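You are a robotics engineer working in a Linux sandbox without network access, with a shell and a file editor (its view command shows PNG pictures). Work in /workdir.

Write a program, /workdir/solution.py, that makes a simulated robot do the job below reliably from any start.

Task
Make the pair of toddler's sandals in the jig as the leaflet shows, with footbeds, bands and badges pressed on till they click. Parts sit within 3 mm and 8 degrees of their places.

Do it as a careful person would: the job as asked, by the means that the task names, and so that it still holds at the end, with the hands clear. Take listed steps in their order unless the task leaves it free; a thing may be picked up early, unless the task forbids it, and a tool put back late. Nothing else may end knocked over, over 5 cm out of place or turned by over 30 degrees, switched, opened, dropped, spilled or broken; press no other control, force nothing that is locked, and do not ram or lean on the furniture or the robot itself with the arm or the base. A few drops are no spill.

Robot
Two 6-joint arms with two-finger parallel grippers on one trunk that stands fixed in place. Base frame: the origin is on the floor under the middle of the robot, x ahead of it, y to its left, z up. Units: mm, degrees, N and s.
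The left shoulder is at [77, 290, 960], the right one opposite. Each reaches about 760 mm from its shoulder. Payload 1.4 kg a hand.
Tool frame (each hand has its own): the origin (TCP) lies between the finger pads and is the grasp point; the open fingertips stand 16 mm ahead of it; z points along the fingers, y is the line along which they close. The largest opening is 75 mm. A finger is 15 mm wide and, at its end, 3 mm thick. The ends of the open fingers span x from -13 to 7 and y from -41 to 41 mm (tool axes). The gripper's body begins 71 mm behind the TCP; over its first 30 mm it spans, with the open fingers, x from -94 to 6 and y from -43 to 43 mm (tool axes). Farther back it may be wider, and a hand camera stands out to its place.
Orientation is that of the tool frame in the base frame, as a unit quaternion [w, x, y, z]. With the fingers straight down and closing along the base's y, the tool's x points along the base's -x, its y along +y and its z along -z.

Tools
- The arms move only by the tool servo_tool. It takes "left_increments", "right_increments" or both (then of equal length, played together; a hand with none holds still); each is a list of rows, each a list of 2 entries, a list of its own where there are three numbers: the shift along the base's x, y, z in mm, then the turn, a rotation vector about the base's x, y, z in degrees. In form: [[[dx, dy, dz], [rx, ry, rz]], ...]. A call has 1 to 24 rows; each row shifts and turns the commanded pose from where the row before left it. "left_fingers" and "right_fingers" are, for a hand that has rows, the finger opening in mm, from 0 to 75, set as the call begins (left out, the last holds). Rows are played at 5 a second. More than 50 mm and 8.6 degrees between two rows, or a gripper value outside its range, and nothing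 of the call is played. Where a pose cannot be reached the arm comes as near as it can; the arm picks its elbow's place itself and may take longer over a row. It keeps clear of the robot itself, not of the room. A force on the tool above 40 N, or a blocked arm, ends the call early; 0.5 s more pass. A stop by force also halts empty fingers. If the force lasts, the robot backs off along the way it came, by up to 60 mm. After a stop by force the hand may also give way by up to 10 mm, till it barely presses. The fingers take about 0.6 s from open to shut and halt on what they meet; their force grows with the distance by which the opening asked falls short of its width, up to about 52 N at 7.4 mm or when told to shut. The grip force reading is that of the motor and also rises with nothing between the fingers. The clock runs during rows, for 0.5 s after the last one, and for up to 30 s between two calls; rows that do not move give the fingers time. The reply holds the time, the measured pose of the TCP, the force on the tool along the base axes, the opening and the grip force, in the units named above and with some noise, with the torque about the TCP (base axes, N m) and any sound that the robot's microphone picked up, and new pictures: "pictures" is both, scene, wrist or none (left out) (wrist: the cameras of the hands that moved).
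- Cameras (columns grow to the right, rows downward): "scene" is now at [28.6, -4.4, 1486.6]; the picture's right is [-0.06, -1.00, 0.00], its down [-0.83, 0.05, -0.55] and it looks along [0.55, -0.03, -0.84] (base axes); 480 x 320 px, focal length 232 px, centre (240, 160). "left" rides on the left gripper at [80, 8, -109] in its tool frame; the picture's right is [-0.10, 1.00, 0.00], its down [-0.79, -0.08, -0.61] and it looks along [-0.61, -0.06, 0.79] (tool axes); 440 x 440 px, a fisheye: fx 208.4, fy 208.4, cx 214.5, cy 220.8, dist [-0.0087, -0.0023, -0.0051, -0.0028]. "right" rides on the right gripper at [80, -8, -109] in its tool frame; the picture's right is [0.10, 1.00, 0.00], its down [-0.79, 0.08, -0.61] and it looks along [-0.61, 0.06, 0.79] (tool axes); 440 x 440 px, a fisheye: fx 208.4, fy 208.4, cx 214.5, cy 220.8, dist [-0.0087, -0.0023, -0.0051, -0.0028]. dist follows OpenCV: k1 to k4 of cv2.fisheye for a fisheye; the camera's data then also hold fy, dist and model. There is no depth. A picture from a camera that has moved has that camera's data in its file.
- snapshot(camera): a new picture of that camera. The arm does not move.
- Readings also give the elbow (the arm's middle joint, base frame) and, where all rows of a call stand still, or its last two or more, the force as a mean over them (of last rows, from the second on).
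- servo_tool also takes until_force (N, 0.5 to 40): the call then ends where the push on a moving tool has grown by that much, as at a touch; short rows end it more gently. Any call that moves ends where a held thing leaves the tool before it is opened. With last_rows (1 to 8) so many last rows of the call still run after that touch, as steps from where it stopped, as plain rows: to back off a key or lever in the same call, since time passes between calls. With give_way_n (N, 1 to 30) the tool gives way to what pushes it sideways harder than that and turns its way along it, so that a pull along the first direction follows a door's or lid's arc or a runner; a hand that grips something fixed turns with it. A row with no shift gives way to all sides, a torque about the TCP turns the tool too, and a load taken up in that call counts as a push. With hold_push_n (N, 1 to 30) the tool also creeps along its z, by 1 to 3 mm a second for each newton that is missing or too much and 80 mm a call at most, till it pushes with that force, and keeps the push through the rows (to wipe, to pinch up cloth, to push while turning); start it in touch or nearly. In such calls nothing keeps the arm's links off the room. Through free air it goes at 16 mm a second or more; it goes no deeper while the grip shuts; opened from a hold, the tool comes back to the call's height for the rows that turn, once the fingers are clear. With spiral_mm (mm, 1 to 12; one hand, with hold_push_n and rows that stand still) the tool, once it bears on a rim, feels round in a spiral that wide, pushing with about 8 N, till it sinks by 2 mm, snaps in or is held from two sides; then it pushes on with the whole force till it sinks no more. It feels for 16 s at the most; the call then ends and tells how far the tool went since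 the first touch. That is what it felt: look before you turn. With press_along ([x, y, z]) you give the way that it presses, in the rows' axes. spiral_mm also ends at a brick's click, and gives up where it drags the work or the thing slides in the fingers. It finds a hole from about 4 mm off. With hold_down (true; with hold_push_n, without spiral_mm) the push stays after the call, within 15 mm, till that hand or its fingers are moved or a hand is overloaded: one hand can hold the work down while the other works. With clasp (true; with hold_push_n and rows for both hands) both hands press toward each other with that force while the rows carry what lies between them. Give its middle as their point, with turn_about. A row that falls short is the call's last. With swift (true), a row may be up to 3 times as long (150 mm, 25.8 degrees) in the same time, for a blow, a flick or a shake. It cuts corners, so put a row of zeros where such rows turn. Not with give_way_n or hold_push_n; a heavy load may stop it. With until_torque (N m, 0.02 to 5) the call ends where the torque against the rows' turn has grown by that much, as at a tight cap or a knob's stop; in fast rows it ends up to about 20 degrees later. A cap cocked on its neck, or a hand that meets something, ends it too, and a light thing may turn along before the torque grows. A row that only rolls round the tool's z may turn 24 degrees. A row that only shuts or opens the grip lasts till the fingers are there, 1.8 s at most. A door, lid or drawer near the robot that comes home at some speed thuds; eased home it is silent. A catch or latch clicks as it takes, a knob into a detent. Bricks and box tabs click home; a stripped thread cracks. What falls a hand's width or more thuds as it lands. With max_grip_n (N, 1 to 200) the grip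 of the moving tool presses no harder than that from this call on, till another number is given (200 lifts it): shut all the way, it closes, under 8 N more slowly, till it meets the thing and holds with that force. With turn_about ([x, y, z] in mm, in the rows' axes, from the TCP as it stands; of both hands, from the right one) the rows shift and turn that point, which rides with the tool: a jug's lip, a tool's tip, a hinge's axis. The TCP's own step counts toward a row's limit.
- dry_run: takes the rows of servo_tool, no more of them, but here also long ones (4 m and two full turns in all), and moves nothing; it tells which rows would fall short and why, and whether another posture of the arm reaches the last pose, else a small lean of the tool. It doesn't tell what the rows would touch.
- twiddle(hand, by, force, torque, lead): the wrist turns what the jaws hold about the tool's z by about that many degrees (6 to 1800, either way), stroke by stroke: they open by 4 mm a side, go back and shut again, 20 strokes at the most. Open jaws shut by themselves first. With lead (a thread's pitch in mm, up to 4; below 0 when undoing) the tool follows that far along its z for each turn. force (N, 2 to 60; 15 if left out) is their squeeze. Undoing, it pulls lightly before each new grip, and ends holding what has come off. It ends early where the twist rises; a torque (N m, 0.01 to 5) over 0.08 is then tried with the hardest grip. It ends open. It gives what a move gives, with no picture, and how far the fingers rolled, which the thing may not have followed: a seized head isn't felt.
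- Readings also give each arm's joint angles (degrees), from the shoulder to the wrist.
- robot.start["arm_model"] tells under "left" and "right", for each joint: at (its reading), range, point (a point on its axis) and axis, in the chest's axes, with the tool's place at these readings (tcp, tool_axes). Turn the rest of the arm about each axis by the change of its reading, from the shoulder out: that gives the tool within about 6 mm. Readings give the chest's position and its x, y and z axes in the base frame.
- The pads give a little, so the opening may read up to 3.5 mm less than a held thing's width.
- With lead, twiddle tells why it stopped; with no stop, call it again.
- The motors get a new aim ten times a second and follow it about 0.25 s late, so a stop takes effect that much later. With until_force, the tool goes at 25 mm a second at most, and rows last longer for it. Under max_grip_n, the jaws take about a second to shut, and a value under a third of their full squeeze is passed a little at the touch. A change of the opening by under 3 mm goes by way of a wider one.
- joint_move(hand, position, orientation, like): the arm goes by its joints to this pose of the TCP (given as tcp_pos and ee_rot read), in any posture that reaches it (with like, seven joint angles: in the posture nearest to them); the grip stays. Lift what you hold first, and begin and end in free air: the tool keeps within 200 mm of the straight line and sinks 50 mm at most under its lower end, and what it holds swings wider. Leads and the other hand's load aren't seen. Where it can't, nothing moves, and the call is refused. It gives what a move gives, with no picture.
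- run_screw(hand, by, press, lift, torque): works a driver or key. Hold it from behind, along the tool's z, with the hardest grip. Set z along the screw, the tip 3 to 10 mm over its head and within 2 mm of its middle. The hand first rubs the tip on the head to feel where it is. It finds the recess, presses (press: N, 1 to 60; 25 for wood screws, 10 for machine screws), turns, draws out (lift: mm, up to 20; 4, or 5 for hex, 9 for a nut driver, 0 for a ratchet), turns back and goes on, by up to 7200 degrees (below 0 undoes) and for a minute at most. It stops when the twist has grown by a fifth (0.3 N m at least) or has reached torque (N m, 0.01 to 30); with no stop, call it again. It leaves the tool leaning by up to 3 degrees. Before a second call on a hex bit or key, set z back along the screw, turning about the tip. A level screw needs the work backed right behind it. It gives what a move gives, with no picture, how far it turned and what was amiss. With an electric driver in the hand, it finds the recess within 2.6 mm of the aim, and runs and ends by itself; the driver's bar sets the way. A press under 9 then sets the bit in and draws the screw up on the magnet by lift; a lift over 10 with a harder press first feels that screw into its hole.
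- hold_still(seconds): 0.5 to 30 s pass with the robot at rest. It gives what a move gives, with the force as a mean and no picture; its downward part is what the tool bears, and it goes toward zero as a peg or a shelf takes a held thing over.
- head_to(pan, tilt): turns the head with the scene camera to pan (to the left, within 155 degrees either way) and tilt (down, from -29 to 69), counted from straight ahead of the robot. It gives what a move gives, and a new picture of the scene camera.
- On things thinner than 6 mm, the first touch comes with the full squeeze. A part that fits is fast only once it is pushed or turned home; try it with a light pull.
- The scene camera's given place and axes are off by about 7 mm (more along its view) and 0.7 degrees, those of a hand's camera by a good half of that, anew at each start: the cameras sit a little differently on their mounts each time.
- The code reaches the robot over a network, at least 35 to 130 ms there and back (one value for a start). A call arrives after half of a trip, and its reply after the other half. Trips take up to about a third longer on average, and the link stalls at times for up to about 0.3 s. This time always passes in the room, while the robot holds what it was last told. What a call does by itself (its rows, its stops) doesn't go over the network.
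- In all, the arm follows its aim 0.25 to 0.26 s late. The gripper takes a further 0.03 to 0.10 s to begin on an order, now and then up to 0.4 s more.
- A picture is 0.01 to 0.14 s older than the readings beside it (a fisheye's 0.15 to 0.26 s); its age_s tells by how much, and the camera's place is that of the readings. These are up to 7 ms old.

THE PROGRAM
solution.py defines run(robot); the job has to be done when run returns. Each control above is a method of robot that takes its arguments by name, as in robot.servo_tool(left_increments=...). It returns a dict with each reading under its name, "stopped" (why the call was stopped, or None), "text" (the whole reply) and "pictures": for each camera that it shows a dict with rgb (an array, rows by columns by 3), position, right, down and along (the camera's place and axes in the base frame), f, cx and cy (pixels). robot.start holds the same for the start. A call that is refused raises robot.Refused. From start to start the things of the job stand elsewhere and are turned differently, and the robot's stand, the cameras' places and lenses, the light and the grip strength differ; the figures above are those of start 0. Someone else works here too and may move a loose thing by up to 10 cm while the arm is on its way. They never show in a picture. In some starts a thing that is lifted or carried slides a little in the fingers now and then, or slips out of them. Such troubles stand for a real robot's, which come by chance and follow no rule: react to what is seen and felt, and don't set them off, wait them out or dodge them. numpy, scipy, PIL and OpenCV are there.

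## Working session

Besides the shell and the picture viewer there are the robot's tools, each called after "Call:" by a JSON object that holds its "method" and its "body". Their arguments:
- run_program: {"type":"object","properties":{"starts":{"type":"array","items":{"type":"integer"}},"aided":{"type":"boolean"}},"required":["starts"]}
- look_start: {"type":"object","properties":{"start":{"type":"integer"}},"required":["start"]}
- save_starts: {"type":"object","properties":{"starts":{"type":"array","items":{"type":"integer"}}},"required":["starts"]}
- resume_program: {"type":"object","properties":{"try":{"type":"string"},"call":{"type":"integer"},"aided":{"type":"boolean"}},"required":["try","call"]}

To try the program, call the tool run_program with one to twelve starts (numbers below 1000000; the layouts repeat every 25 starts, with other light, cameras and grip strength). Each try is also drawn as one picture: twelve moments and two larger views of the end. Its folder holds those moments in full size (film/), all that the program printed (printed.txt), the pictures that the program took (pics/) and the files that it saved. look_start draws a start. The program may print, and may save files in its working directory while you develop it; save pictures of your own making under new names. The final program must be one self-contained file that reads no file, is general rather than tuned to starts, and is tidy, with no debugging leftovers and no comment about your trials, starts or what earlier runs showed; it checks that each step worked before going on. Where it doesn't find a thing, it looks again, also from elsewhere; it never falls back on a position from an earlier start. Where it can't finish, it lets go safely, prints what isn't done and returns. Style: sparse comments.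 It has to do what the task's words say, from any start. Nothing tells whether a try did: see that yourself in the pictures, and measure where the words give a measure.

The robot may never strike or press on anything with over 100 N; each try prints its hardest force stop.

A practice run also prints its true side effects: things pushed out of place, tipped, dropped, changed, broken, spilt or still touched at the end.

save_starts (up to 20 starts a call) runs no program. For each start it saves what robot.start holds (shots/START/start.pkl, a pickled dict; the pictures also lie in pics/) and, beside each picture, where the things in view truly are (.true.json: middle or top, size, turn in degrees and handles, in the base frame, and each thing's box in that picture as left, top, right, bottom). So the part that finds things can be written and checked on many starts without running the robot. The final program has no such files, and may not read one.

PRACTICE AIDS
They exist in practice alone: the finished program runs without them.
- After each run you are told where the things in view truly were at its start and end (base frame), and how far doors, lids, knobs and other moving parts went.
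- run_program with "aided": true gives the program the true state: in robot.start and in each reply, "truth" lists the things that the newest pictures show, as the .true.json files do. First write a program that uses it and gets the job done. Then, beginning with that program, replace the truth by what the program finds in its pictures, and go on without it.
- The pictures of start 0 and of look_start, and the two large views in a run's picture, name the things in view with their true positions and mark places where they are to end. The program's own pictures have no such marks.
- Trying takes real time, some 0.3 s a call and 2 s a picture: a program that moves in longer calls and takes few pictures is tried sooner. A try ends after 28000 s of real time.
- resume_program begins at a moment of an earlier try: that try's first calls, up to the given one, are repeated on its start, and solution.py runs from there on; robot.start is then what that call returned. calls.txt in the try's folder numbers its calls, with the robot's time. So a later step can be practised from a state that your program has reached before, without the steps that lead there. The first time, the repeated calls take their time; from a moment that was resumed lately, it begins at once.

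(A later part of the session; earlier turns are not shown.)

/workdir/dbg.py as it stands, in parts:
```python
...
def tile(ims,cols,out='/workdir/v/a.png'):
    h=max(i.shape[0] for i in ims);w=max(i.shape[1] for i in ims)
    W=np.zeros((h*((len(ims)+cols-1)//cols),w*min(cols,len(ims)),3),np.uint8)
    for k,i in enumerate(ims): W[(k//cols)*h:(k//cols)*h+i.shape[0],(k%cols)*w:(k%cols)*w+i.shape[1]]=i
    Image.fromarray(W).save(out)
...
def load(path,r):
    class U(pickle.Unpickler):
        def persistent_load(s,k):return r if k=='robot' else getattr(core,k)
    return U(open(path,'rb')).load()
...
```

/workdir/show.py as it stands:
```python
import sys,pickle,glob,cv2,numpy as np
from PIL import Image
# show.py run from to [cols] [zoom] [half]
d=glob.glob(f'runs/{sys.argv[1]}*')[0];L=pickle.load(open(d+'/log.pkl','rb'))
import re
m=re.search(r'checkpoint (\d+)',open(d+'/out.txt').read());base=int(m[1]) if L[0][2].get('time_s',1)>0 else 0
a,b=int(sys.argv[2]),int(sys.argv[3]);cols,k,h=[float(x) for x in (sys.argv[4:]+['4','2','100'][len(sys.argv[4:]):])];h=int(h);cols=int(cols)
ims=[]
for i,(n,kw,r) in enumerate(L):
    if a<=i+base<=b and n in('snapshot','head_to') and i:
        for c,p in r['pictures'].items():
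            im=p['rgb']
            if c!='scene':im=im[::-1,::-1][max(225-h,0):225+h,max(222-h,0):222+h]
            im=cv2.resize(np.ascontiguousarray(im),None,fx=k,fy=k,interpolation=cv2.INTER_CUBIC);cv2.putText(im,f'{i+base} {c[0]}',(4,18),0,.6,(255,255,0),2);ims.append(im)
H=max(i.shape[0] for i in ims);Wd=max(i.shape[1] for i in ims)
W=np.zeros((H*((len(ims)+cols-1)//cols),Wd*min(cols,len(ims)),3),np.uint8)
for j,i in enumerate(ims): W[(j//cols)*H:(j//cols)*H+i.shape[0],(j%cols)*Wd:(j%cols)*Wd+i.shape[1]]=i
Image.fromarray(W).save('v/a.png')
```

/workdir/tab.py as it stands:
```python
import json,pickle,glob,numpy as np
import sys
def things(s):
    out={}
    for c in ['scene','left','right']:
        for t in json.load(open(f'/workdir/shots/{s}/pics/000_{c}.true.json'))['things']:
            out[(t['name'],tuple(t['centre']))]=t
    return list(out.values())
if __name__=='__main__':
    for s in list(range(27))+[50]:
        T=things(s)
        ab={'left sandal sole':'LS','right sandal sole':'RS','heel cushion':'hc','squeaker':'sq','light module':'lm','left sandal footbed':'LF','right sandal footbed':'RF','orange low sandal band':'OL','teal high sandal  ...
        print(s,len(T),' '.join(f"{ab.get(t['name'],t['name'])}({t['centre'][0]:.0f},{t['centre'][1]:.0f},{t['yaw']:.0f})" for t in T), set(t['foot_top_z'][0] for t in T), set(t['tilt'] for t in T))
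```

```bash
cd /workdir && cat runs/020_start4/out.txt | cut -c1-220; python3 show.py 020 302 340 4 3.5 60
```

```text
== checkpoint 302
== checkpoint 302 left star badge
plan left star badge left [ 48.34  34.12 107.78  27.29  98.54  45.06]
confirm left star badge 0.93 [324.5   20.75 758.5 ]
   # 306 stopped in row 10 (left hand): the force on the tool changed by as much as was asked; the commanded pose now lies on the row's line, as far along as the tool got
   felt 779.3 [-0.7  1.2  0.8]
   # 307 stopped in row 4 (left hand): the force on the tool changed by as much as was asked; the commanded pose now lies on the row's line, as far along as the tool got
   felt 779.3 [0.5 1.6 1.3]
touch 2.49 [0.5 1.6 1.3] [ 48.76  33.92 107.81  27.36  98.4   44.72]
confirm left star badge 0.78 [324.55  20.69 758.45]
grip 18.9 21 [-0.23  0.47  0.52 -0.14  0.07  0.04]
hold left star badge 18.9 loose 0.69 [ 0.34  0.43  0.98  0.2  -2.92  0.12] tight 0.62 [ 0.29  0.3   0.26  0.11 -0.23  0.05]
hold left star badge 18.9 loose 0.57 [ 0.89  0.53  0.45  0.32 -2.78 -0.05] tight 0.5 [ 0.36  0.35  0.31  0.15 -0.41  0.15]
watch {'jig': 0.99, 'rim': None, 'right sole': 1.0, 'left footbed': 0.9, 'left low band': 0.86, 'left high band': 0.89} [ 1.5  -0.04  0.94  0.39  0.11  0.11]
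hold left star badge 18.9 loose 0.68 [ 0.5   0.75  0.9   0.29 -1.94  0.04] tight 0.63 [ 0.43  0.45  0.35  0.25 -0.67  0.13]
watch {'jig': 1.0, 'rim': 0.47, 'right sole': 1.0, 'left footbed': 0.9, 'left low band': 0.82, 'left high band': 0.92} [ 1.09 -0.5   0.9   0.39  0.08  0.11]
near [ 0.32  0.    6.94 -0.02 -0.22 -0.1 ] [ 2.5 -0.1  0. ]
   # 322 heard: snap stopped in row 9 (left hand): the force on the tool changed by as much as was asked; the commanded pose now lies on the row's line, as far along as the tool got
   felt 850.7 [ 2.5 -0.4  1.1]
   # 323 stopped in row 6 (left hand): the force on the tool changed by as much as was asked; the commanded pose now lies on the row's line, as far along as the tool got
   felt 850.4 [-1.7  1.1  1.7]
down True [ 0.58 -0.72 -0.81 -0.27 -0.22 -0.11] [-1.7  1.1  1.7] 3
hold left star badge 18.9 loose 0.74 [ 0.58  0.53  0.65  0.19 -2.83  0.26] tight 0.76 [ 0.47  0.48  0.38  0.24 -0.87  0.16]
watch {'jig': 0.99, 'rim': 0.56, 'right sole': 1.0, 'left footbed': 0.89, 'left low band': 0.77, 'left high band': 0.86} [ 0.77 -0.6   0.88  0.4   0.06  0.  ]
seen [ 0.4  -0.76 -0.75 -0.25 -0.41 -0.29]
   # 325 the left tool went since the first touch: [0.1, 0.5, 0.1] stopped in row 1 (left hand): it sank and bears again, or is held from two sides; the commanded pose is now the measured one
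spiral [ 1.22  0.64 -1.05 -1.22 -0.96 -0.28] [ 3.2 -2.   5.3] 3
ease [ 1.31  0.74 -0.76 -1.22 -0.96 -0.28] [ 0.7 -0.1  1.5]
hold left star badge 18.9 loose 0.65 [ 0.67  0.55  0.72  0.27 -2.59  0.2 ] tight 0.65 [ 0.49  0.49  0.4   0.24 -0.98  0.18]
watch {'jig': 1.0, 'rim': 0.55, 'right sole': 1.0, 'left footbed': 0.87, 'left low band': 0.81, 'left high band': 0.93} [ 0.17 -1.79  0.81  0.38  0.1  -0.09]
seen [ 0.61 -0.6  -0.79 -1.25 -1.07 -0.42]
placed left star badge 0.91 [ 0.13  0.23  0.29  0.   -0.   -0.12]
== checkpoint 330 right light module
plan right light module left [ 59.8   65.97  51.93  34.2   75.32 -30.56]
confirm right light module 0.84 [ 347.9  -204.81  747.72]
   # 334 stopped in row 7 (left hand): the force on the tool changed by as much as was asked; the commanded pose now lies on the row's line, as far along as the tool got
   felt 783.1 [ 1.4 -0.9 -0.4]
   # 335 stopped in row 15 (left hand): the force on the tool changed by as much as was asked; the commanded pose now lies on the row's line, as far along as the tool got
   felt 768.6 [-0.9  0.9  1.8]
   # 336 stopped in row 5 (left hand): the force on the tool changed by as much as was asked; the commanded pose now lies on the row's line, as far along as the tool got
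   felt 769.4 [-2.1  3.6  1.2]
touch 0.62 [-2.1  3.6  1.2] [ 59.79  65.99  53.36  32.96  74.44 -31.66]
confirm right light module 0.81 [ 347.58 -203.68  747.72]
grip 28.6 30 [-0.93  0.57 -2.87  0.19  0.22 -0.19]
hold right light module 28.6 loose 0.37 [ 0.95  0.15  0.73  0.1   0.99 -0.02] tight 0.33 [0.76 0.12 0.43 0.04 0.32 0.07]
hold right light module 28.6 loose 0.33 [1.26 0.13 0.71 0.02 1.23 0.1 ] tight 0.29 [ 0.89  0.15  0.51  0.13  0.44 -0.02]
watch {'jig': 1.0, 'rim': 1.0, 'right sole': 1.0, 'left footbed': 0.67, 'left low band': 0.92, 'left high band': 0.81} [ 0.31 -1.85 -0.02  0.07 -0.09 -0.13]
hold right light module 28.6 loose 0.37 [1.2  0.25 0.95 0.16 1.   0.08] tight 0.3 [ 0.99  0.19  0.57  0.19  0.53 -0.07]
watch {'jig': 1.0, 'rim': 1.0, 'right sole': 1.0, 'left footbed': 0.65, 'left low band': 0.98, 'left high band': 0.88} [ 0.07 -1.81 -0.15  0.06 -0.02 -0.13]
near [-0.66  0.65  8.33  0.27  0.08 -0.07] [ 3.2 -3.3 -1.5]
   # 357 stopped in row 9 (left hand): the force on the tool changed by as much as was asked; the commanded pose now lies on the row's line, as far along as the tool got
   felt 802.3 [ 3.5 -5.   2.4]
   # 358 stopped in row 6 (left hand): the force on the tool changed by as much as was asked; the commanded pose now lies on the row's line, as far along as the tool got
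   felt 802.2 [-4.6  3.5  0.6]
down True [ 1.9   0.09  3.49  0.1  -0.41  0.1 ] [-4.6  3.5  0.6] 3
hold right light module 28.6 loose 0.35 [1.6  0.29 1.31 0.01 0.57 0.37] tight 0.32 [ 1.15  0.24  0.66  0.22  0.62 -0.04]
watch {'jig': 0.98, 'rim': 0.96, 'right sole': 0.96, 'left footbed': 0.66, 'left low band': 0.96, 'left high band': 0.95} [ 0.04 -1.8  -0.21  0.12 -0.18 -0.18]
seen [ 1.84 -0.26  3.28  0.15 -0.51 -0.01]
placed right light module 0.41 [ 0.01 -0.22  0.16  0.   -0.01 -0.67]
== checkpoint 362 right squeaker
plan right squeaker right [-4.51 61.78 62.42 27.45 87.91 -2.19]
confirm right squeaker 1.0 [ 634.46 -342.43  748.  ]
   # 369 stopped in row 8 (right hand): the force on the tool changed by as much as was asked; the commanded pose now lies on the row's line, as far along as the tool got
   felt 765.0 [ 3.6 -0.3 -0.6]
   # 370 stopped in row 11 (right hand): the force on the tool changed by as much as was asked; the commanded pose now lies on the row's line, as far along as the tool got
   felt 757.8 [-2.2  0.6  1.6]
   # 371 stopped in row 6 (right hand): the force on the tool changed by as much as was asked; the commanded pose now lies on the row's line, as far along as the tool got
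   felt 757.7 [ 2.2 -0.3  2.7]
touch 1.35 [ 2.2 -0.3  2.7] [-4.93 60.93 65.74 25.02 88.03 -2.42]
confirm right squeaker 0.94 [ 632.95 -340.42  748.02]
grip 14.3 16 [ 0.58  0.65  0.24  0.15 -0.17  0.28]
hold right squeaker 14.3 loose 0.98 [-1.08 -0.05 -0.54 -0.03 -1.86  0.02] tight 1.0 [-1.04 -0.05 -0.64  0.01 -0.33 -0.  ]
hold right squeaker 14.3 loose 0.94 [-1.06 -0.11 -0.39  0.03 -2.21 -0.01] tight 0.97 [-1.05 -0.08 -0.63  0.02 -0.53 -0.01]
watch {'jig': 0.99, 'rim': 0.62, 'right sole': 0.99, 'left footbed': 0.7, 'left low band': 0.88, 'left high band': 0.66} [-0.27  1.56 -0.13 -0.09 -0.06  0.14]
hold right squeaker 14.3 loose 0.92 [-0.77  0.06 -0.66 -0.08 -1.94  0.03] tight 0.88 [-1.02 -0.05 -0.61 -0.02 -0.67  0.01]
watch {'jig': 0.95, 'rim': 0.7, 'right sole': 0.94, 'left footbed': 0.73, 'left low band': 0.77, 'left high band': 0.7} [ 0.89 -0.28 -0.17 -0.23 -0.07 -0.14]
near [-1.62 -1.06  8.07 -0.1   0.34 -0.06] [0.3 0.4 0.8]
   # 404 stopped in row 8 (right hand): the force on the tool changed by as much as was asked; the commanded pose now lies on the row's line, as far along as the tool got
   felt 789.1 [-0.1  0.1  0.5]
   # 405 stopped in row 6 (right hand): the force on the tool changed by as much as was asked; the commanded pose now lies on the row's line, as far along as the tool got
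   felt 788.6 [-1.5 -2.   3.3]
down True [-0.09 -0.4   1.12  0.08  0.02  0.02] [-1.5 -2.   3.3] 0
hold right squeaker 14.3 loose 0 [-2.24 -0.03 -1.17 -0.03 -0.83  0.02] tight 0.33 [-1.02 -0.05 -0.6  -0.03 -0.75  0.02]
watch {'jig': 0.96, 'rim': 0.71, 'right sole': 0.95, 'left footbed': 0.77, 'left low band': None, 'left high band': 0.68} [ 0.89 -0.01  0.1  -0.19 -0.15 -0.11]
seen [ 0.19 -0.11  1.42  0.09 -0.17  0.03]
placed right squeaker 0.94 [ 0.39  0.04  1.27  0.01  0.01 -0.01]
== checkpoint 409 right heel cushion
plan right heel cushion right [-11.33  61.77  60.44  37.52  91.49   5.15]
confirm right heel cushion 0.99 [ 596.51 -401.92  747.99]
   # 413 stopped in row 15 (right hand): the force on the tool changed by as much as was asked; the commanded pose now lies on the row's line, as far along as the tool got
   felt 758.1 [3.9 0.2 2.1]
   # 414 stopped in row 6 (right hand): the force on the tool changed by as much as was asked; the commanded pose now lies on the row's line, as far along as the tool got
   felt 757.8 [-1.  -0.1  2. ]
touch 1.16 [-1.  -0.1  2. ] [-10.91  61.78  62.02  35.81  91.53   5.17]
confirm right heel cushion 0.97 [ 594.99 -402.61  747.98]
grip 24.3 26 [-1.37  0.1  -2.88 -0.13  0.37  0.05]
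hold right heel cushion 24.3 loose 1.0 [-1.19 -0.04 -0.35 -0.04 -3.3   0.02] tight 1.0 [-1.19 -0.04 -0.68 -0.02 -0.73  0.02]
hold right heel cushion 24.3 loose 0.97 [-1.13  0.03 -0.55 -0.25 -2.99  0.1 ] tight 0.96 [-1.19 -0.02 -0.67 -0.12 -1.08  0.08]
watch {'jig': 0.81, 'rim': 0.6, 'right sole': 0.99, 'left footbed': 0.8, 'left low band': 0.68, 'left high band': None} [-0.63  0.99  0.72 -0.19  0.08  0.19]
hold right heel cushion 24.3 loose 0.99 [-0.79  0.18 -0.74 -0.31 -2.65  0.18] tight 0.99 [-1.13  0.02 -0.64 -0.2  -1.26  0.14]
watch {'jig': 0.58, 'rim': 0.61, 'right sole': 0.98, 'left footbed': 1.0, 'left low band': None, 'left high band': None} [ 0.06  0.13  0.16 -0.24  0.11  0.06]
near [-0.74 -0.13  8.59 -0.07  0.14  0.09] [0.2 0.  0.7]
   # 435 stopped in row 8 (right hand): the force on the tool changed by as much as was asked; the commanded pose now lies on the row's line, as far along as the tool got
   felt 791.2 [2.2 1.2 2.3]
   # 436 stopped in row 5 (right hand): the force on the tool changed by as much as was asked; the commanded pose now lies on the row's line, as far along as the tool got
   felt 791.1 [2.1 1.3 3.2]
down True [-0.39  0.59  0.99 -0.02  0.03  0.08] [2.1 1.3 3.2] 0
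hold right heel cushion 24.3 loose 0.48 [-2.46  0.18 -1.42 -0.15  1.94  0.12] tight 0.52 [-1.12  0.   -0.62 -0.2  -1.52  0.14]
watch {'jig': 0.45, 'rim': 0.63, 'right sole': 0.94, 'left footbed': 1.0, 'left low band': None, 'left high band': None} [ 0.94 -0.4  -0.07 -0.16  0.13 -0.03]
seen [ 0.7   0.06  0.72  0.18 -0.12 -0.01]
placed right heel cushion 0.96 [ 0.53 -0.14  0.6  -0.   -0.01  0.02]
== checkpoint 440 right footbed
plan right footbed right [ 7.6  45.32 92.84 29.84 91.92 11.16]
confirm right footbed 0.99 [ 516.76 -238.86  746.99]
confirm right footbed 1.0 [ 517.01 -239.15  746.99]
grip 64.8 64.5 [-0.38 -0.15 -0.51  0.02  0.01 -0.04]
hold right footbed 64.8 loose 0.96 [-0.27  0.05 -0.35 -0.05 -0.28  0.18] tight 0.96 [-0.24  0.06 -0.27 -0.04 -0.21  0.16]
hold right footbed 64.8 loose 0.88 [-0.16  0.05 -0.39 -0.03 -0.1   0.17] tight 0.88 [-0.22  0.05 -0.31 -0.04 -0.18  0.17]
watch {'jig': 0.99, 'rim': 0.94, 'right sole': 0.82, 'left footbed': 0.82, 'left low band': 1.0, 'left high band': 0.87} [-0.52  0.21 -0.85  0.22  0.28 -0.02]
hold right footbed 64.8 loose 0.94 [-0.13 -0.02 -0.44 -0.08  0.05  0.12] tight 0.94 [-0.19  0.03 -0.33 -0.06 -0.11  0.16]
watch {'jig': 0.96, 'rim': 0.92, 'right sole': 0.08, 'left footbed': 0.8, 'left low band': None, 'left high band': 0.9} [-0.11 -0.53 -0.92  0.1   0.32 -0.1 ]
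near [ 0.61 -0.62 12.13 -0.07  0.04 -0.17] [-1.8 -1.1 -0.3]
   # 468 stopped in row 7 (right hand): the force on the tool changed by as much as was asked; the commanded pose now lies on the row's line, as far along as the tool got
   felt 796.9 [0.7 1.2 1.7]
   # 469 stopped in row 7 (right hand): the force on the tool changed by as much as was asked; the commanded pose now lies on the row's line, as far along as the tool got
   felt 793.8 [-1.1  0.8  1.7]
   # 470 stopped in row 7 (right hand): the force on the tool changed by as much as was asked; the commanded pose now lies on the row's line, as far along as the tool got
   felt 793.6 [3.6 2.7 4.7]
down True [-0.35 -0.91  1.97 -0.07  0.25 -0.16] [3.6 2.7 4.7] 0
hold right footbed 64.8 loose 0.96 [-0.28  0.04 -0.2  -0.06 -2.67  0.13] tight 0.77 [-0.24  0.04 -0.3  -0.03 -0.27  0.13]
watch {'jig': 0.89, 'rim': 0.87, 'right sole': None, 'left footbed': 0.81, 'left low band': None, 'left high band': 0.89} [-0.58  0.18 -0.44  0.18  0.32  0.  ]
seen [-0.86 -0.14  2.28  0.02  0.16 -0.05]
   # 472 the right tool went since the first touch: [0.2, 0.5, 0.1]
spiral [-0.85 -0.    0.17 -0.32  1.65  0.15] [-5.9 -3.   9.8] 0
ease [-0.71  0.2   0.97 -0.32  1.65  0.03] [-4.7 -3.   4.7]
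hold right footbed 64.8 loose 0.97 [-0.54  0.04 -0.15 -0.04 -4.1   0.13] tight 0.7 [-0.3   0.04 -0.26 -0.03 -0.41  0.11]
watch {'jig': 0.94, 'rim': 0.92, 'right sole': None, 'left footbed': 0.84, 'left low band': None, 'left high band': 0.85} [-0.82  0.28  0.12  0.13  0.23  0.08]
seen [-0.06  0.39  3.52 -0.37 -2.26  0.14]
placed right footbed 0.99 [-1.29  0.94  3.75 -0.01 -0.75  0.07]
== checkpoint 477 right low band
plan right low band right [ -6.37  18.95 135.16  21.76 109.71  78.58]
confirm right low band 0.89 [ 339.92 -349.83  762.97]
confirm right low band 0.91 [ 339.79 -350.13  762.96]
grip 67.5 69 [-0.71  0.02  0.25  0.01  0.05 -0.24]
hold right low band 67.5 loose 0.83 [-0.01  0.05 -1.66  0.43  0.03 -0.18] tight 0.81 [-0.24  0.04 -1.28  0.41  0.16 -0.14]
hold right low band 67.5 loose 0.73 [-0.22 -0.01 -1.2   0.08  0.28 -0.18] tight 0.72 [-0.23  0.01 -1.25  0.28  0.22 -0.16]
watch {'jig': 0.96, 'rim': 0.96, 'left footbed': 0.86, 'right footbed': 0.98, 'left low band': 0.99, 'left high band': 0.71} [-0.12  0.45 -0.44  0.18  0.04  0.03]
hold right low band 67.5 loose 0.78 [-0.53 -0.05 -0.91  0.01  0.61  0.43] tight 0.78 [-0.27 -0.   -1.17  0.33  0.35 -0.07]
watch {'jig': 1.0, 'rim': 1.0, 'left footbed': 0.74, 'right footbed': 0.95, 'left low band': 0.97, 'left high band': 0.75} [ 0.56 -0.9  -1.33  0.16  0.14 -0.04]
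near [-0.11 -0.15 12.81 -0.21  0.23 -0.02] [-3.  -1.7 -0.7]
   # 503 stopped in row 5 (right hand): the force on the tool changed by as much as was asked; the commanded pose now lies on the row's line, as far along as the tool got
   felt 819.0 [3.1 4.  0.2]
down False [-0.59  0.09 -5.38 -0.34  0.11 -0.07] [-3.8 -3.5  0.9] 0
hold right low band 67.5 loose 0.7 [ 0.09 -0.15 -1.55 -0.16  0.45  0.03] tight 0.69 [-0.23 -0.03 -1.21  0.22  0.39 -0.05]
watch {'jig': 1.0, 'rim': 1.0, 'left footbed': 0.79, 'right footbed': 0.82, 'left low band': 0.92, 'left high band': 0.68} [ 1.6  -0.21  0.23 -0.14 -0.14 -0.05]
seen [ 0.79  0.51 -3.82 -0.47 -0.13 -0.11]
   # 506 the right tool went since the first touch: [1.0, -0.5, -1.1] heard: snap, snap stopped in row 1 (right hand): it sank and bears again, or is held from two sides; the commanded pose is now the measured one
spiral [ 1.2   0.32 -6.21  0.15  1.26 -0.01] [4.8 3.8 6. ] 1
ease [ 1.09  0.76 -5.72  0.26  1.26  0.01] [-1.4 -1.5  1.8]
hold right low band 67.5 loose 0.66 [ 0.18 -0.13 -1.72  0.08  1.12 -0.08] tight 0.64 [-0.18 -0.05 -1.26  0.18  0.49 -0.04]
watch {'jig': 1.0, 'rim': 1.0, 'left footbed': 0.8, 'right footbed': 0.79, 'left low band': 0.92, 'left high band': 0.71} [ 1.6  -0.23  0.79 -0.33 -0.12 -0.14]
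seen [ 1.08  0.6  -4.82  0.11  1.36 -0.16]
placed right low band 0.84 [-0.    0.27 -2.67  0.06  0.16 -0.24]
== checkpoint 511 right high band
plan right high band right [-13.46  51.5   75.74  45.58  80.44 -52.17]
confirm right high band 0.9 [ 519.88 -406.65  768.97]
confirm right high band 0.83 [ 520.02 -406.38  768.95]
grip 58.6 60 [-0.22 -0.18  0.07 -0.    0.09  0.07]
hold right high band 58.6 loose 0.86 [ 0.33  0.09 -0.68  0.36  0.54 -0.05] tight 0.86 [ 0.22  0.08 -0.54  0.24  0.49 -0.02]
hold right high band 58.6 loose 0.83 [ 0.13  0.01 -0.4   0.3   0.42 -0.09] tight 0.84 [ 0.16  0.06 -0.46  0.22  0.46 -0.04]
watch {'jig': 1.0, 'rim': 0.99, 'left footbed': 0.82, 'right footbed': 0.95, 'left low band': 0.94, 'right low band': 0.95, 'left high band': 0.87} [-0.54  1.37 -0.25 -0.18  0.1   0.08]
hold right high band 58.6 loose 0.81 [ 0.49 -0.05 -0.91  0.59  0.04  0.  ] tight 0.83 [ 0.18  0.04 -0.49  0.27  0.37 -0.06]
watch {'jig': 1.0, 'rim': 0.98, 'left footbed': 0.76, 'right footbed': 0.95, 'left low band': 0.98, 'right low band': None, 'left high band': 0.87} [-0.3   1.04 -0.58 -0.14  0.08  0.03]
near [-0.64 -0.47 12.81 -0.03 -0.01 -0.04] [ 2.2  1.9 -0.5]
   # 538 stopped in row 12 (right hand): the force on the tool changed by as much as was asked; the commanded pose now lies on the row's line, as far along as the tool got
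   felt 813.9 [-3.6 -2.4  0.6]
   # 539 heard: snap stopped in row 4 (right hand): the force on the tool changed by as much as was asked; the commanded pose now lies on the row's line, as far along as the tool got
   felt 811.6 [ 0.3 -0.1  2.5]
down False [ 0.49 -0.16 -4.75  0.2  -0.13  0.01] [2.8 0.8 4.2] 2
hold right high band 58.6 loose 0.6 [ 0.5  -0.08 -0.6   0.65  1.71 -0.06] tight 0.61 [ 0.21  0.03 -0.52  0.28  0.49 -0.09]
watch {'jig': 0.99, 'rim': 1.0, 'left footbed': 0.8, 'right footbed': 0.92, 'left low band': 0.95, 'right low band': None, 'left high band': 0.82} [ 0.75  1.    0.38 -0.24  0.   -0.16]
seen [ 1.49  0.07 -3.82  0.01 -0.07 -0.18]
   # 542 the right tool went since the first touch: [0.1, 0.1, -0.5]
spiral [ 2.92 -1.23 -5.74 -0.21 -1.56 -0.41] [-1.5 -0.4  9.9] 2
ease [ 2.77 -0.9  -4.88 -0.13 -1.34 -0.03] [-3.6 -3.   2.7]
hold right high band 58.6 loose 0.59 [ 0.07 -0.06 -0.63  0.39  4.68 -0.01] tight 0.41 [ 0.21  0.03 -0.54  0.27  0.48 -0.13]
watch {'jig': 0.99, 'rim': 0.97, 'left footbed': 0.77, 'right footbed': 0.91, 'left low band': 0.92, 'right low band': 0.46, 'left high band': 0.8} [ 0.54  1.77  0.79 -0.27 -0.03 -0.18]
seen [ 2.62  0.01 -4.35 -0.21 -1.39 -0.04]
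placed right high band 0.97 [-0.07 -0.45 -1.67 -0.08  0.18  0.04]
== checkpoint 547 right flower badge
plan right flower badge left [ 44.91  22.69 127.52  12.53 103.52  40.57]
confirm right flower badge 0.76 [324.49  82.19 758.5 ]
   # 553 stopped in row 10 (left hand): the force on the tool changed by as much as was asked; the commanded pose now lies on the row's line, as far along as the tool got
   felt 779.5 [-0.1  0.5  1.3]
   # 554 stopped in row 4 (left hand): the force on the tool changed by as much as was asked; the commanded pose now lies on the row's line, as far along as the tool got
   felt 779.4 [-1.1  0.7  3.7]
touch 1.94 [-1.1  0.7  3.7] [ 44.48  22.79 127.26  13.16 103.65  42.22]
confirm right flower badge 0.77 [324.15  82.59 758.45]
grip 20.8 21 [ 0.54  0.15 -0.02  0.07  0.06  0.21]
hold right flower badge 20.8 loose 0.74 [-0.08  0.09  0.26  0.11 -3.26  0.31] tight 0.75 [-0.11  0.03 -0.05  0.04 -0.31  0.19]
hold right flower badge 20.8 loose 0.72 [ 0.08  0.01  0.41  0.11 -4.03  0.38] tight 0.71 [-0.04  0.04  0.01  0.04 -0.73  0.32]
watch {'jig': 0.99, 'rim': 1.0, 'left footbed': 0.85, 'right footbed': 0.85, 'left low band': 0.98, 'right low band': 0.51, 'left high band': 0.93, 'right high band': 0.93} [ 0.23 -1.02 -0.11  0.1   0.07 -0.17]
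hold right flower badge 20.8 loose 0.69 [ 0.3  -0.02  0.35  0.16 -2.66  0.53] tight 0.66 [ 0.04  0.02  0.06  0.1  -1.01  0.4 ]
watch {'jig': 0.96, 'rim': 0.98, 'left footbed': 0.8, 'right footbed': 0.93, 'left low band': 0.98, 'right low band': 0.55, 'left high band': 0.9, 'right high band': 0.92} [ 0.32 -1.17 -0.07  0.08  0.07 -0.21]
near [ 1.54 -0.54 10.65 -0.27 -0.37  0.25] [-3.5  2.9 -0.6]
   # 576 heard: snap stopped in row 12 (left hand): the force on the tool changed by as much as was asked; the commanded pose now lies on the row's line, as far along as the tool got
   felt 853.7 [-0.5 -0.7  1.2]
   # 577 stopped in row 4 (left hand): the force on the tool changed by as much as was asked; the commanded pose now lies on the row's line, as far along as the tool got
   felt 853.9 [-2.8  2.1 -0.5]
down True [ 0.84 -0.42 -0.93 -0.27 -0.27  0.27] [-2.8  2.1 -0.5] 4
hold right flower badge 20.8 loose 0.67 [ 0.32 -0.02  0.3   0.2  -2.52  0.6 ] tight 0.62 [ 0.08  0.02  0.09  0.17 -1.2   0.48]
watch {'jig': 0.95, 'rim': 0.98, 'left footbed': 0.83, 'right footbed': 0.89, 'left low band': 0.97, 'right low band': 0.28, 'left high band': 0.9, 'right high band': 0.83} [ 0.44 -0.63 -0.13  0.21  0.05 -0.09]
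seen [ 0.93 -0.13 -0.86 -0.11 -0.59  0.17]
   # 579 the left tool went since the first touch: [0.0, 0.0, -0.3]
spiral [ 2.2   1.28 -3.49 -0.87 -3.4   1.05] [-2.8  2.  12.3] 4
   # 580 heard: pop
ease [ 1.67  1.06 -2.49 -0.84 -3.04  0.82] [-2.8  3.5  4.9]
hold right flower badge 20.8 loose 0.68 [ 0.28 -0.03  0.48  0.33 -1.82  0.57] tight 0.66 [ 0.12  0.01  0.13  0.23 -1.26  0.49]
watch {'jig': 0.79, 'rim': 0.94, 'left footbed': 0.8, 'right footbed': 0.93, 'left low band': 0.99, 'right low band': 0.29, 'left high band': 0.85, 'right high band': 0.82} [ 1.   -1.34  1.07  0.12 -0.19 -0.13]
seen [ 2.28  0.15 -1.17 -0.99 -3.46  0.72]
placed right flower badge 0.81 [ 0.04  0.27 -0.02 -0.01 -0.01 -0.06]
== checkpoint 584 end
```

View /workdir/v/a.png

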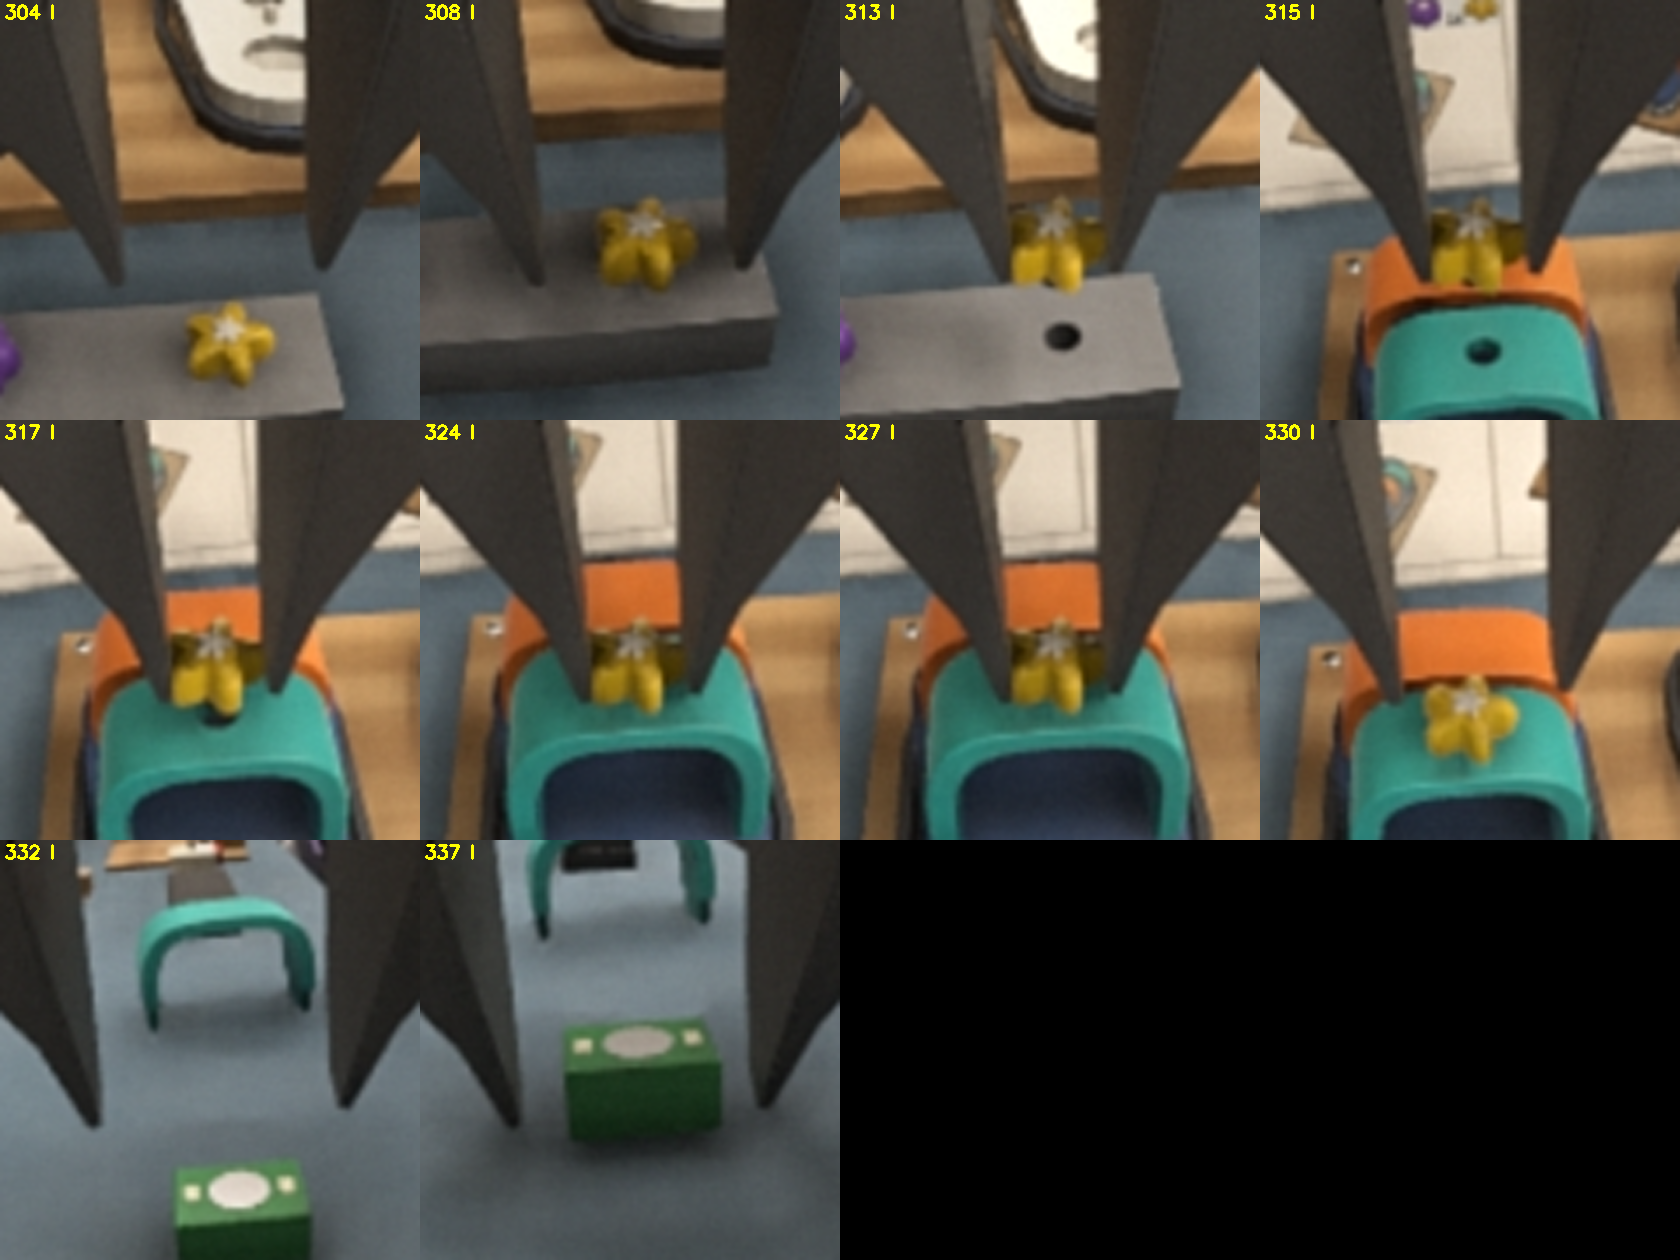

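```bash
cd /workdir && python3 tab.py | cut -c1-420
python3 - <<'EOF'
import sys,pickle,cv2,numpy as np
sys.path.insert(0,'/workdir')
from dbg import tile
L=pickle.load(open('/workdir/runs/020_start4/log.pkl','rb'))
ims=[]
for i,(n,kw,r) in enumerate(L):
    c=i+302
    if n=='snapshot' and (340<=c<=362 or 455<=c<=477 or c in(409,440)):
        for cam,p in r['pictures'].items():
            im=cv2.resize(np.ascontiguousarray(p['rgb'][::-1,::-1][135:315,132:312]),None,fx=2.4,fy=2.4,interpolation=cv2.INTER_CUBIC);cv2.putText(im,str(c),(4,18),0,.6,(255,255,0),2);ims.append(im)
tile(ims,4)
EOF
```

```text
0 16 LS(569,181,168) hc(512,305,174) sq(522,436,86) lm(494,354,108) RS(646,-227,-88) hc(618,-489,21) sq(480,-554,-153) lm(494,-264,-105) LF(772,322,175) OL(415,266,-148) TH(404,137,52) YS(415,-81,-90) RF(639,-360,-117) TL(476,-439,18) OH(405,-235,75) PF(415,-20,-90) {740.0, 751.0} {0}
1 16 LS(513,429,102) hc(443,563,20) sq(637,397,-105) lm(679,683,120) RS(504,45,-90) hc(389,-223,87) sq(588,118,-4) lm(361,35,-86) LF(600,555,-86) OL(315,561,150) TH(293,390,-54) YS(315,219,-90) RF(408,-87,-102) TL(325,116,-51) OH(650,-54,-56) PF(315,280,-90) {740.0, 751.0} {0}
2 16 LS(468,232,-85) hc(548,502,-72) sq(260,288,-100) lm(433,500,-66) RS(502,-167,64) hc(248,-322,178) sq(265,-123,127) lm(288,-74,-94) LF(443,390,-106) OL(315,497,-176) TH(244,342,-11) YS(265,19,-90) RF(527,-328,113) TL(282,205,15) OH(267,-387,-153) PF(265,80,-90) {740.0, 751.0} {0}
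3 16 LS(493,107,91) hc(654,280,176) sq(509,358,-180) lm(373,282,-67) RS(500,-294,-83) hc(283,-420,2) sq(356,-370,-104) lm(350,-444,-102) LF(509,225,-96) OL(295,234,-46) TH(295,368,-20) YS(265,-131,-90) RF(522,-439,-117) TL(327,-285,139) OH(238,-225,-72) PF(265,-70,-90) {740.0, 751.0} {0}
4 16 LS(496,248,-89) hc(488,502,16) sq(438,518,-66) lm(604,354,117) RS(421,-128,-95) hc(585,-405,-98) sq(624,-341,-93) lm(339,-208,179) LF(484,373,-92) OL(338,287,158) TH(305,419,-136) YS(315,19,-90) RF(508,-241,-93) TL(329,-349,6) OH(509,-409,-47) PF(315,80,-90) {740.0, 751.0} {0}
5 16 LS(735,394,88) hc(486,382,-8) sq(391,232,-13) lm(375,400,103) RS(534,-196,-87) hc(364,-323,77) sq(368,-427,-30) lm(336,-227,-26) LF(574,271,96) OL(376,155,137) TH(495,160,115) YS(365,-31,-90) RF(600,-325,-88) TL(423,-446,110) OH(573,-439,-139) PF(365,30,-90) {740.0, 751.0} {0}
6 16 LS(559,166,-81) hc(476,296,12) sq(420,361,44) lm(342,392,52) RS(534,-437,78) hc(613,-265,-127) sq(493,-520,170) lm(380,-322,100) LF(640,301,-77) OL(345,126,147) TH(367,205,53) YS(315,-81,-90) RF(495,-267,-147) TL(297,-407,100) OH(307,-296,39) PF(315,-20,-90) {740.0, 751.0} {0}
7 16 LS(206,135,8) hc(255,284,-93) sq(416,252,-61) lm(344,71,-38) RS(345,-291,97) hc(489,-499,-88) sq(584,-438,-9) lm(533,-353,-83) LF(388,155,98) OL(537,-57,83) TH(240,355,124) YS(215,-131,-90) RF(342,-428,-84) TL(223,-542,139) OH(202,-267,-59) PF(215,-70,-90) {740.0, 751.0} {0}
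8 16 LS(532,149,-93) hc(679,67,138) sq(431,276,59) lm(352,311,-22) RS(512,-229,-89) hc(387,-217,144) sq(341,-447,-29) lm(508,-419,44) LF(616,279,-115) OL(392,132,-172) TH(653,409,66) YS(365,-81,-90) RF(569,-334,85) TL(664,-512,-178) OH(409,-375,-132) PF(365,-20,-90) {740.0, 751.0} {0}
9 16 LS(415,137,-94) hc(246,144,59) sq(297,-3,83) lm(285,200,70) RS(415,-311,96) hc(518,-520,138) sq(299,-248,-153) lm(264,-197,156) LF(620,258,-178) OL(338,324,104) TH(419,326,57) YS(265,-131,-90) RF(548,-438,-93) TL(241,-308,91) OH(275,-432,138) PF(265,-70,-90) {740.0, 751.0} {0}
10 16 LS(444,189,128) hc(668,391,-151) sq(238,163,78) lm(479,413,55) RS(449,-226,-105) hc(294,-436,-88) sq(255,-358,22) lm(310,-125,138) LF(323,404,-83) OL(311,234,-104) TH(537,358,-113) YS(265,-31,-90) RF(672,-364,-11) TL(291,-260,135) OH(372,-385,-131) PF(265,30,-90) {740.0, 751.0} {0}
11 16 LS(577,197,88) hc(348,77,175) sq(489,403,-141) lm(560,447,-83) RS(432,-189,103) hc(417,-465,-42) sq(553,-392,-96) lm(731,-330,90) LF(516,315,-88) OL(349,383,-159) TH(419,201,-67) YS(365,-31,-90) RF(533,-304,-91) TL(326,-329,81) OH(717,-391,-156) PF(365,30,-90) {740.0, 751.0} {0}
12 15 LS(515,138,-92) hc(646,335,46) sq(317,369,131) RS(468,-253,86) hc(588,-478,38) sq(562,-433,-156) lm(606,-283,29) LF(464,284,-95) OL(300,248,-128) TH(536,384,108) YS(315,-81,-90) RF(511,-353,-90) TL(314,-200,48) OH(307,-357,-35) PF(315,-20,-90) {740.0, 751.0} {0}
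13 16 LS(571,123,84) hc(407,327,106) sq(425,405,-37) lm(302,322,-80) RS(560,-213,-85) hc(418,-411,-23) sq(478,-407,33) lm(366,-414,32) LF(574,266,-73) OL(523,375,164) TH(275,390,-96) YS(315,-81,-90) RF(539,-325,-84) TL(301,-223,-4) OH(381,-334,66) PF(315,-20,-90) {740.0, 751.0} {0}
14 16 LS(505,72,109) hc(454,385,173) sq(600,164,16) lm(264,7,-155) RS(493,-298,95) hc(344,-415,113) sq(236,-294,115) lm(357,-300,-87) LF(432,235,-73) OL(297,163,-71) TH(273,268,-108) YS(265,-131,-90) RF(522,-412,-89) TL(258,-446,47) OH(487,-524,74) PF(265,-70,-90) {740.0, 751.0} {0}
15 15 LS(362,263,-175) hc(516,386,33) lm(536,183,-16) RS(444,-251,-86) hc(408,-473,-129) sq(323,-178,-162) lm(588,-244,-117) LF(523,265,-91) OL(458,100,-37) TH(273,137,-70) YS(315,-81,-90) RF(511,-353,-90) TL(302,-351,76) OH(584,-455,18) PF(315,-20,-90) {740.0, 751.0} {0, 3}
16 16 LS(231,72,179) hc(257,284,-3) sq(305,33,-76) RS(458,-286,-88) hc(554,-534,-64) sq(329,-426,-21) lm(312,-259,4) LF(502,197,-98) OL(524,83,41) TH(291,218,8) YS(265,-131,-90) RF(493,-443,-87) TL(357,-534,-79) OH(254,-234,66) PF(265,-70,-90) leaflet(683,-100,-93) {740.0, 751.0} {0}
17 16 LS(459,198,94) hc(311,355,-1) sq(308,450,80) lm(583,452,88) RS(465,-201,83) hc(469,-444,145) sq(307,-364,129) lm(602,-328,70) LF(512,324,-105) OL(288,130,-118) TH(247,263,-84) YS(265,-31,-90) RF(450,-311,-92) TL(366,-457,-96) OH(657,-417,55) PF(265,30,-90) {740.0, 751.0} {0}
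18 16 LS(467,67,100) hc(658,145,-65) sq(332,111,70) lm(633,342,-71) RS(481,-310,92) hc(466,-430,0) sq(350,-447,83) lm(318,-366,29) LF(470,249,-75) OL(347,381,-177) TH(295,260,99) YS(265,-131,-90) RF(646,-444,76) TL(289,-230,58) OH(237,-350,-12) PF(265,-70,-90) {740.0, 751.0} {0}
19 16 LS(501,125,-90) hc(491,412,148) sq(322,210,-87) lm(296,41,31) RS(529,-240,-94) hc(374,-373,102) sq(400,-417,-70) lm(353,-316,-25) LF(547,282,-90) OL(632,184,-100) TH(308,122,-83) YS(315,-81,-90) RF(557,-360,-89) TL(340,-215,5) OH(325,-432,32) PF(315,-20,-90) {740.0, 751.0} {0}
20 16 LS(582,485,-74) hc(513,282,-18) sq(374,458,155) lm(302,266,-102) RS(555,-152,-72) hc(330,-195,117) sq(284,-329,-23) lm(418,-276,126) LF(503,361,-90) OL(294,350,24) TH(386,203,-115) YS(315,19,-90) RF(601,-322,108) TL(428,-382,-100) OH(281,167,-61) PF(315,80,-90) {740.0, 751.0} {0, 3}
21 16 LS(521,234,-92) hc(585,384,-151) sq(590,430,5) lm(358,312,113) RS(515,-124,67) hc(554,-436,78) sq(298,-87,-119) lm(309,-241,54) LF(474,394,-163) OL(332,143,66) TH(312,478,160) YS(315,19,-90) RF(507,-280,-88) TL(346,-318,27) PF(315,80,-90) leaflet(757,90,-93) {740.0, 751.0} {0}
22 16 LS(577,198,-95) hc(350,295,94) sq(406,232,-168) lm(342,468,-89) RS(602,-206,53) hc(428,-393,52) sq(386,-197,-121) lm(345,-443,156) LF(520,353,-89) OL(352,157,69) TH(525,478,-24) YS(365,-31,-90) RF(693,-358,-81) TL(399,-288,-5) OH(575,-463,15) PF(365,30,-90) {740.0, 751.0} {0}
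23 16 LS(490,135,-95) hc(565,418,-164) sq(358,262,48) lm(436,302,69) RS(506,-249,-85) hc(308,-319,-45) sq(478,-433,151) lm(552,-476,124) LF(573,289,98) OL(333,121,-30) TH(291,283,66) YS(315,-81,-90) RF(510,-363,-88) TL(333,-246,-74) OH(369,-405,-138) PF(315,-20,-90) {740.0, 751.0} {0}
24 15 LS(555,141,-81) sq(486,229,-3) lm(449,389,-120) RS(621,-214,102) hc(453,-452,-1) sq(400,-330,-119) lm(388,-475,144) LF(606,288,-72) OL(401,197,111) TH(574,427,-142) YS(415,-81,-90) RF(598,-417,-164) TL(407,-201,-146) OH(736,-431,-44) PF(415,-20,-90) {740.0, 751.0} {0}
25 16 LS(569,181,168) hc(512,305,174) sq(522,436,86) lm(494,354,108) RS(646,-227,-88) hc(618,-489,21) sq(480,-554,-153) lm(494,-264,-105) LF(772,322,175) OL(415,266,-148) TH(404,137,52) YS(415,-81,-90) RF(639,-360,-117) TL(476,-439,18) OH(405,-235,75) PF(415,-20,-90) {740.0, 751.0} {0}
26 16 LS(513,429,102) hc(443,563,20) lm(679,683,120) RS(504,45,-90) hc(389,-223,87) sq(588,118,-4) lm(361,35,-86) LF(600,555,-86) OL(315,561,150) TH(293,390,-54) YS(315,219,-90) RF(408,-87,-102) TL(325,116,-51) OH(650,-54,-56) PF(315,280,-90) sealer handle(330,-300,-90) {740.0, 751.0} {0}
50 16 LS(569,181,168) hc(512,305,174) sq(522,436,86) lm(494,354,108) RS(646,-227,-88) hc(618,-489,21) sq(480,-554,-153) lm(494,-264,-105) LF(772,322,175) OL(415,266,-148) TH(404,137,52) YS(415,-81,-90) RF(639,-360,-117) TL(476,-439,18) OH(405,-235,75) PF(415,-20,-90) {740.0, 751.0} {0}
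```

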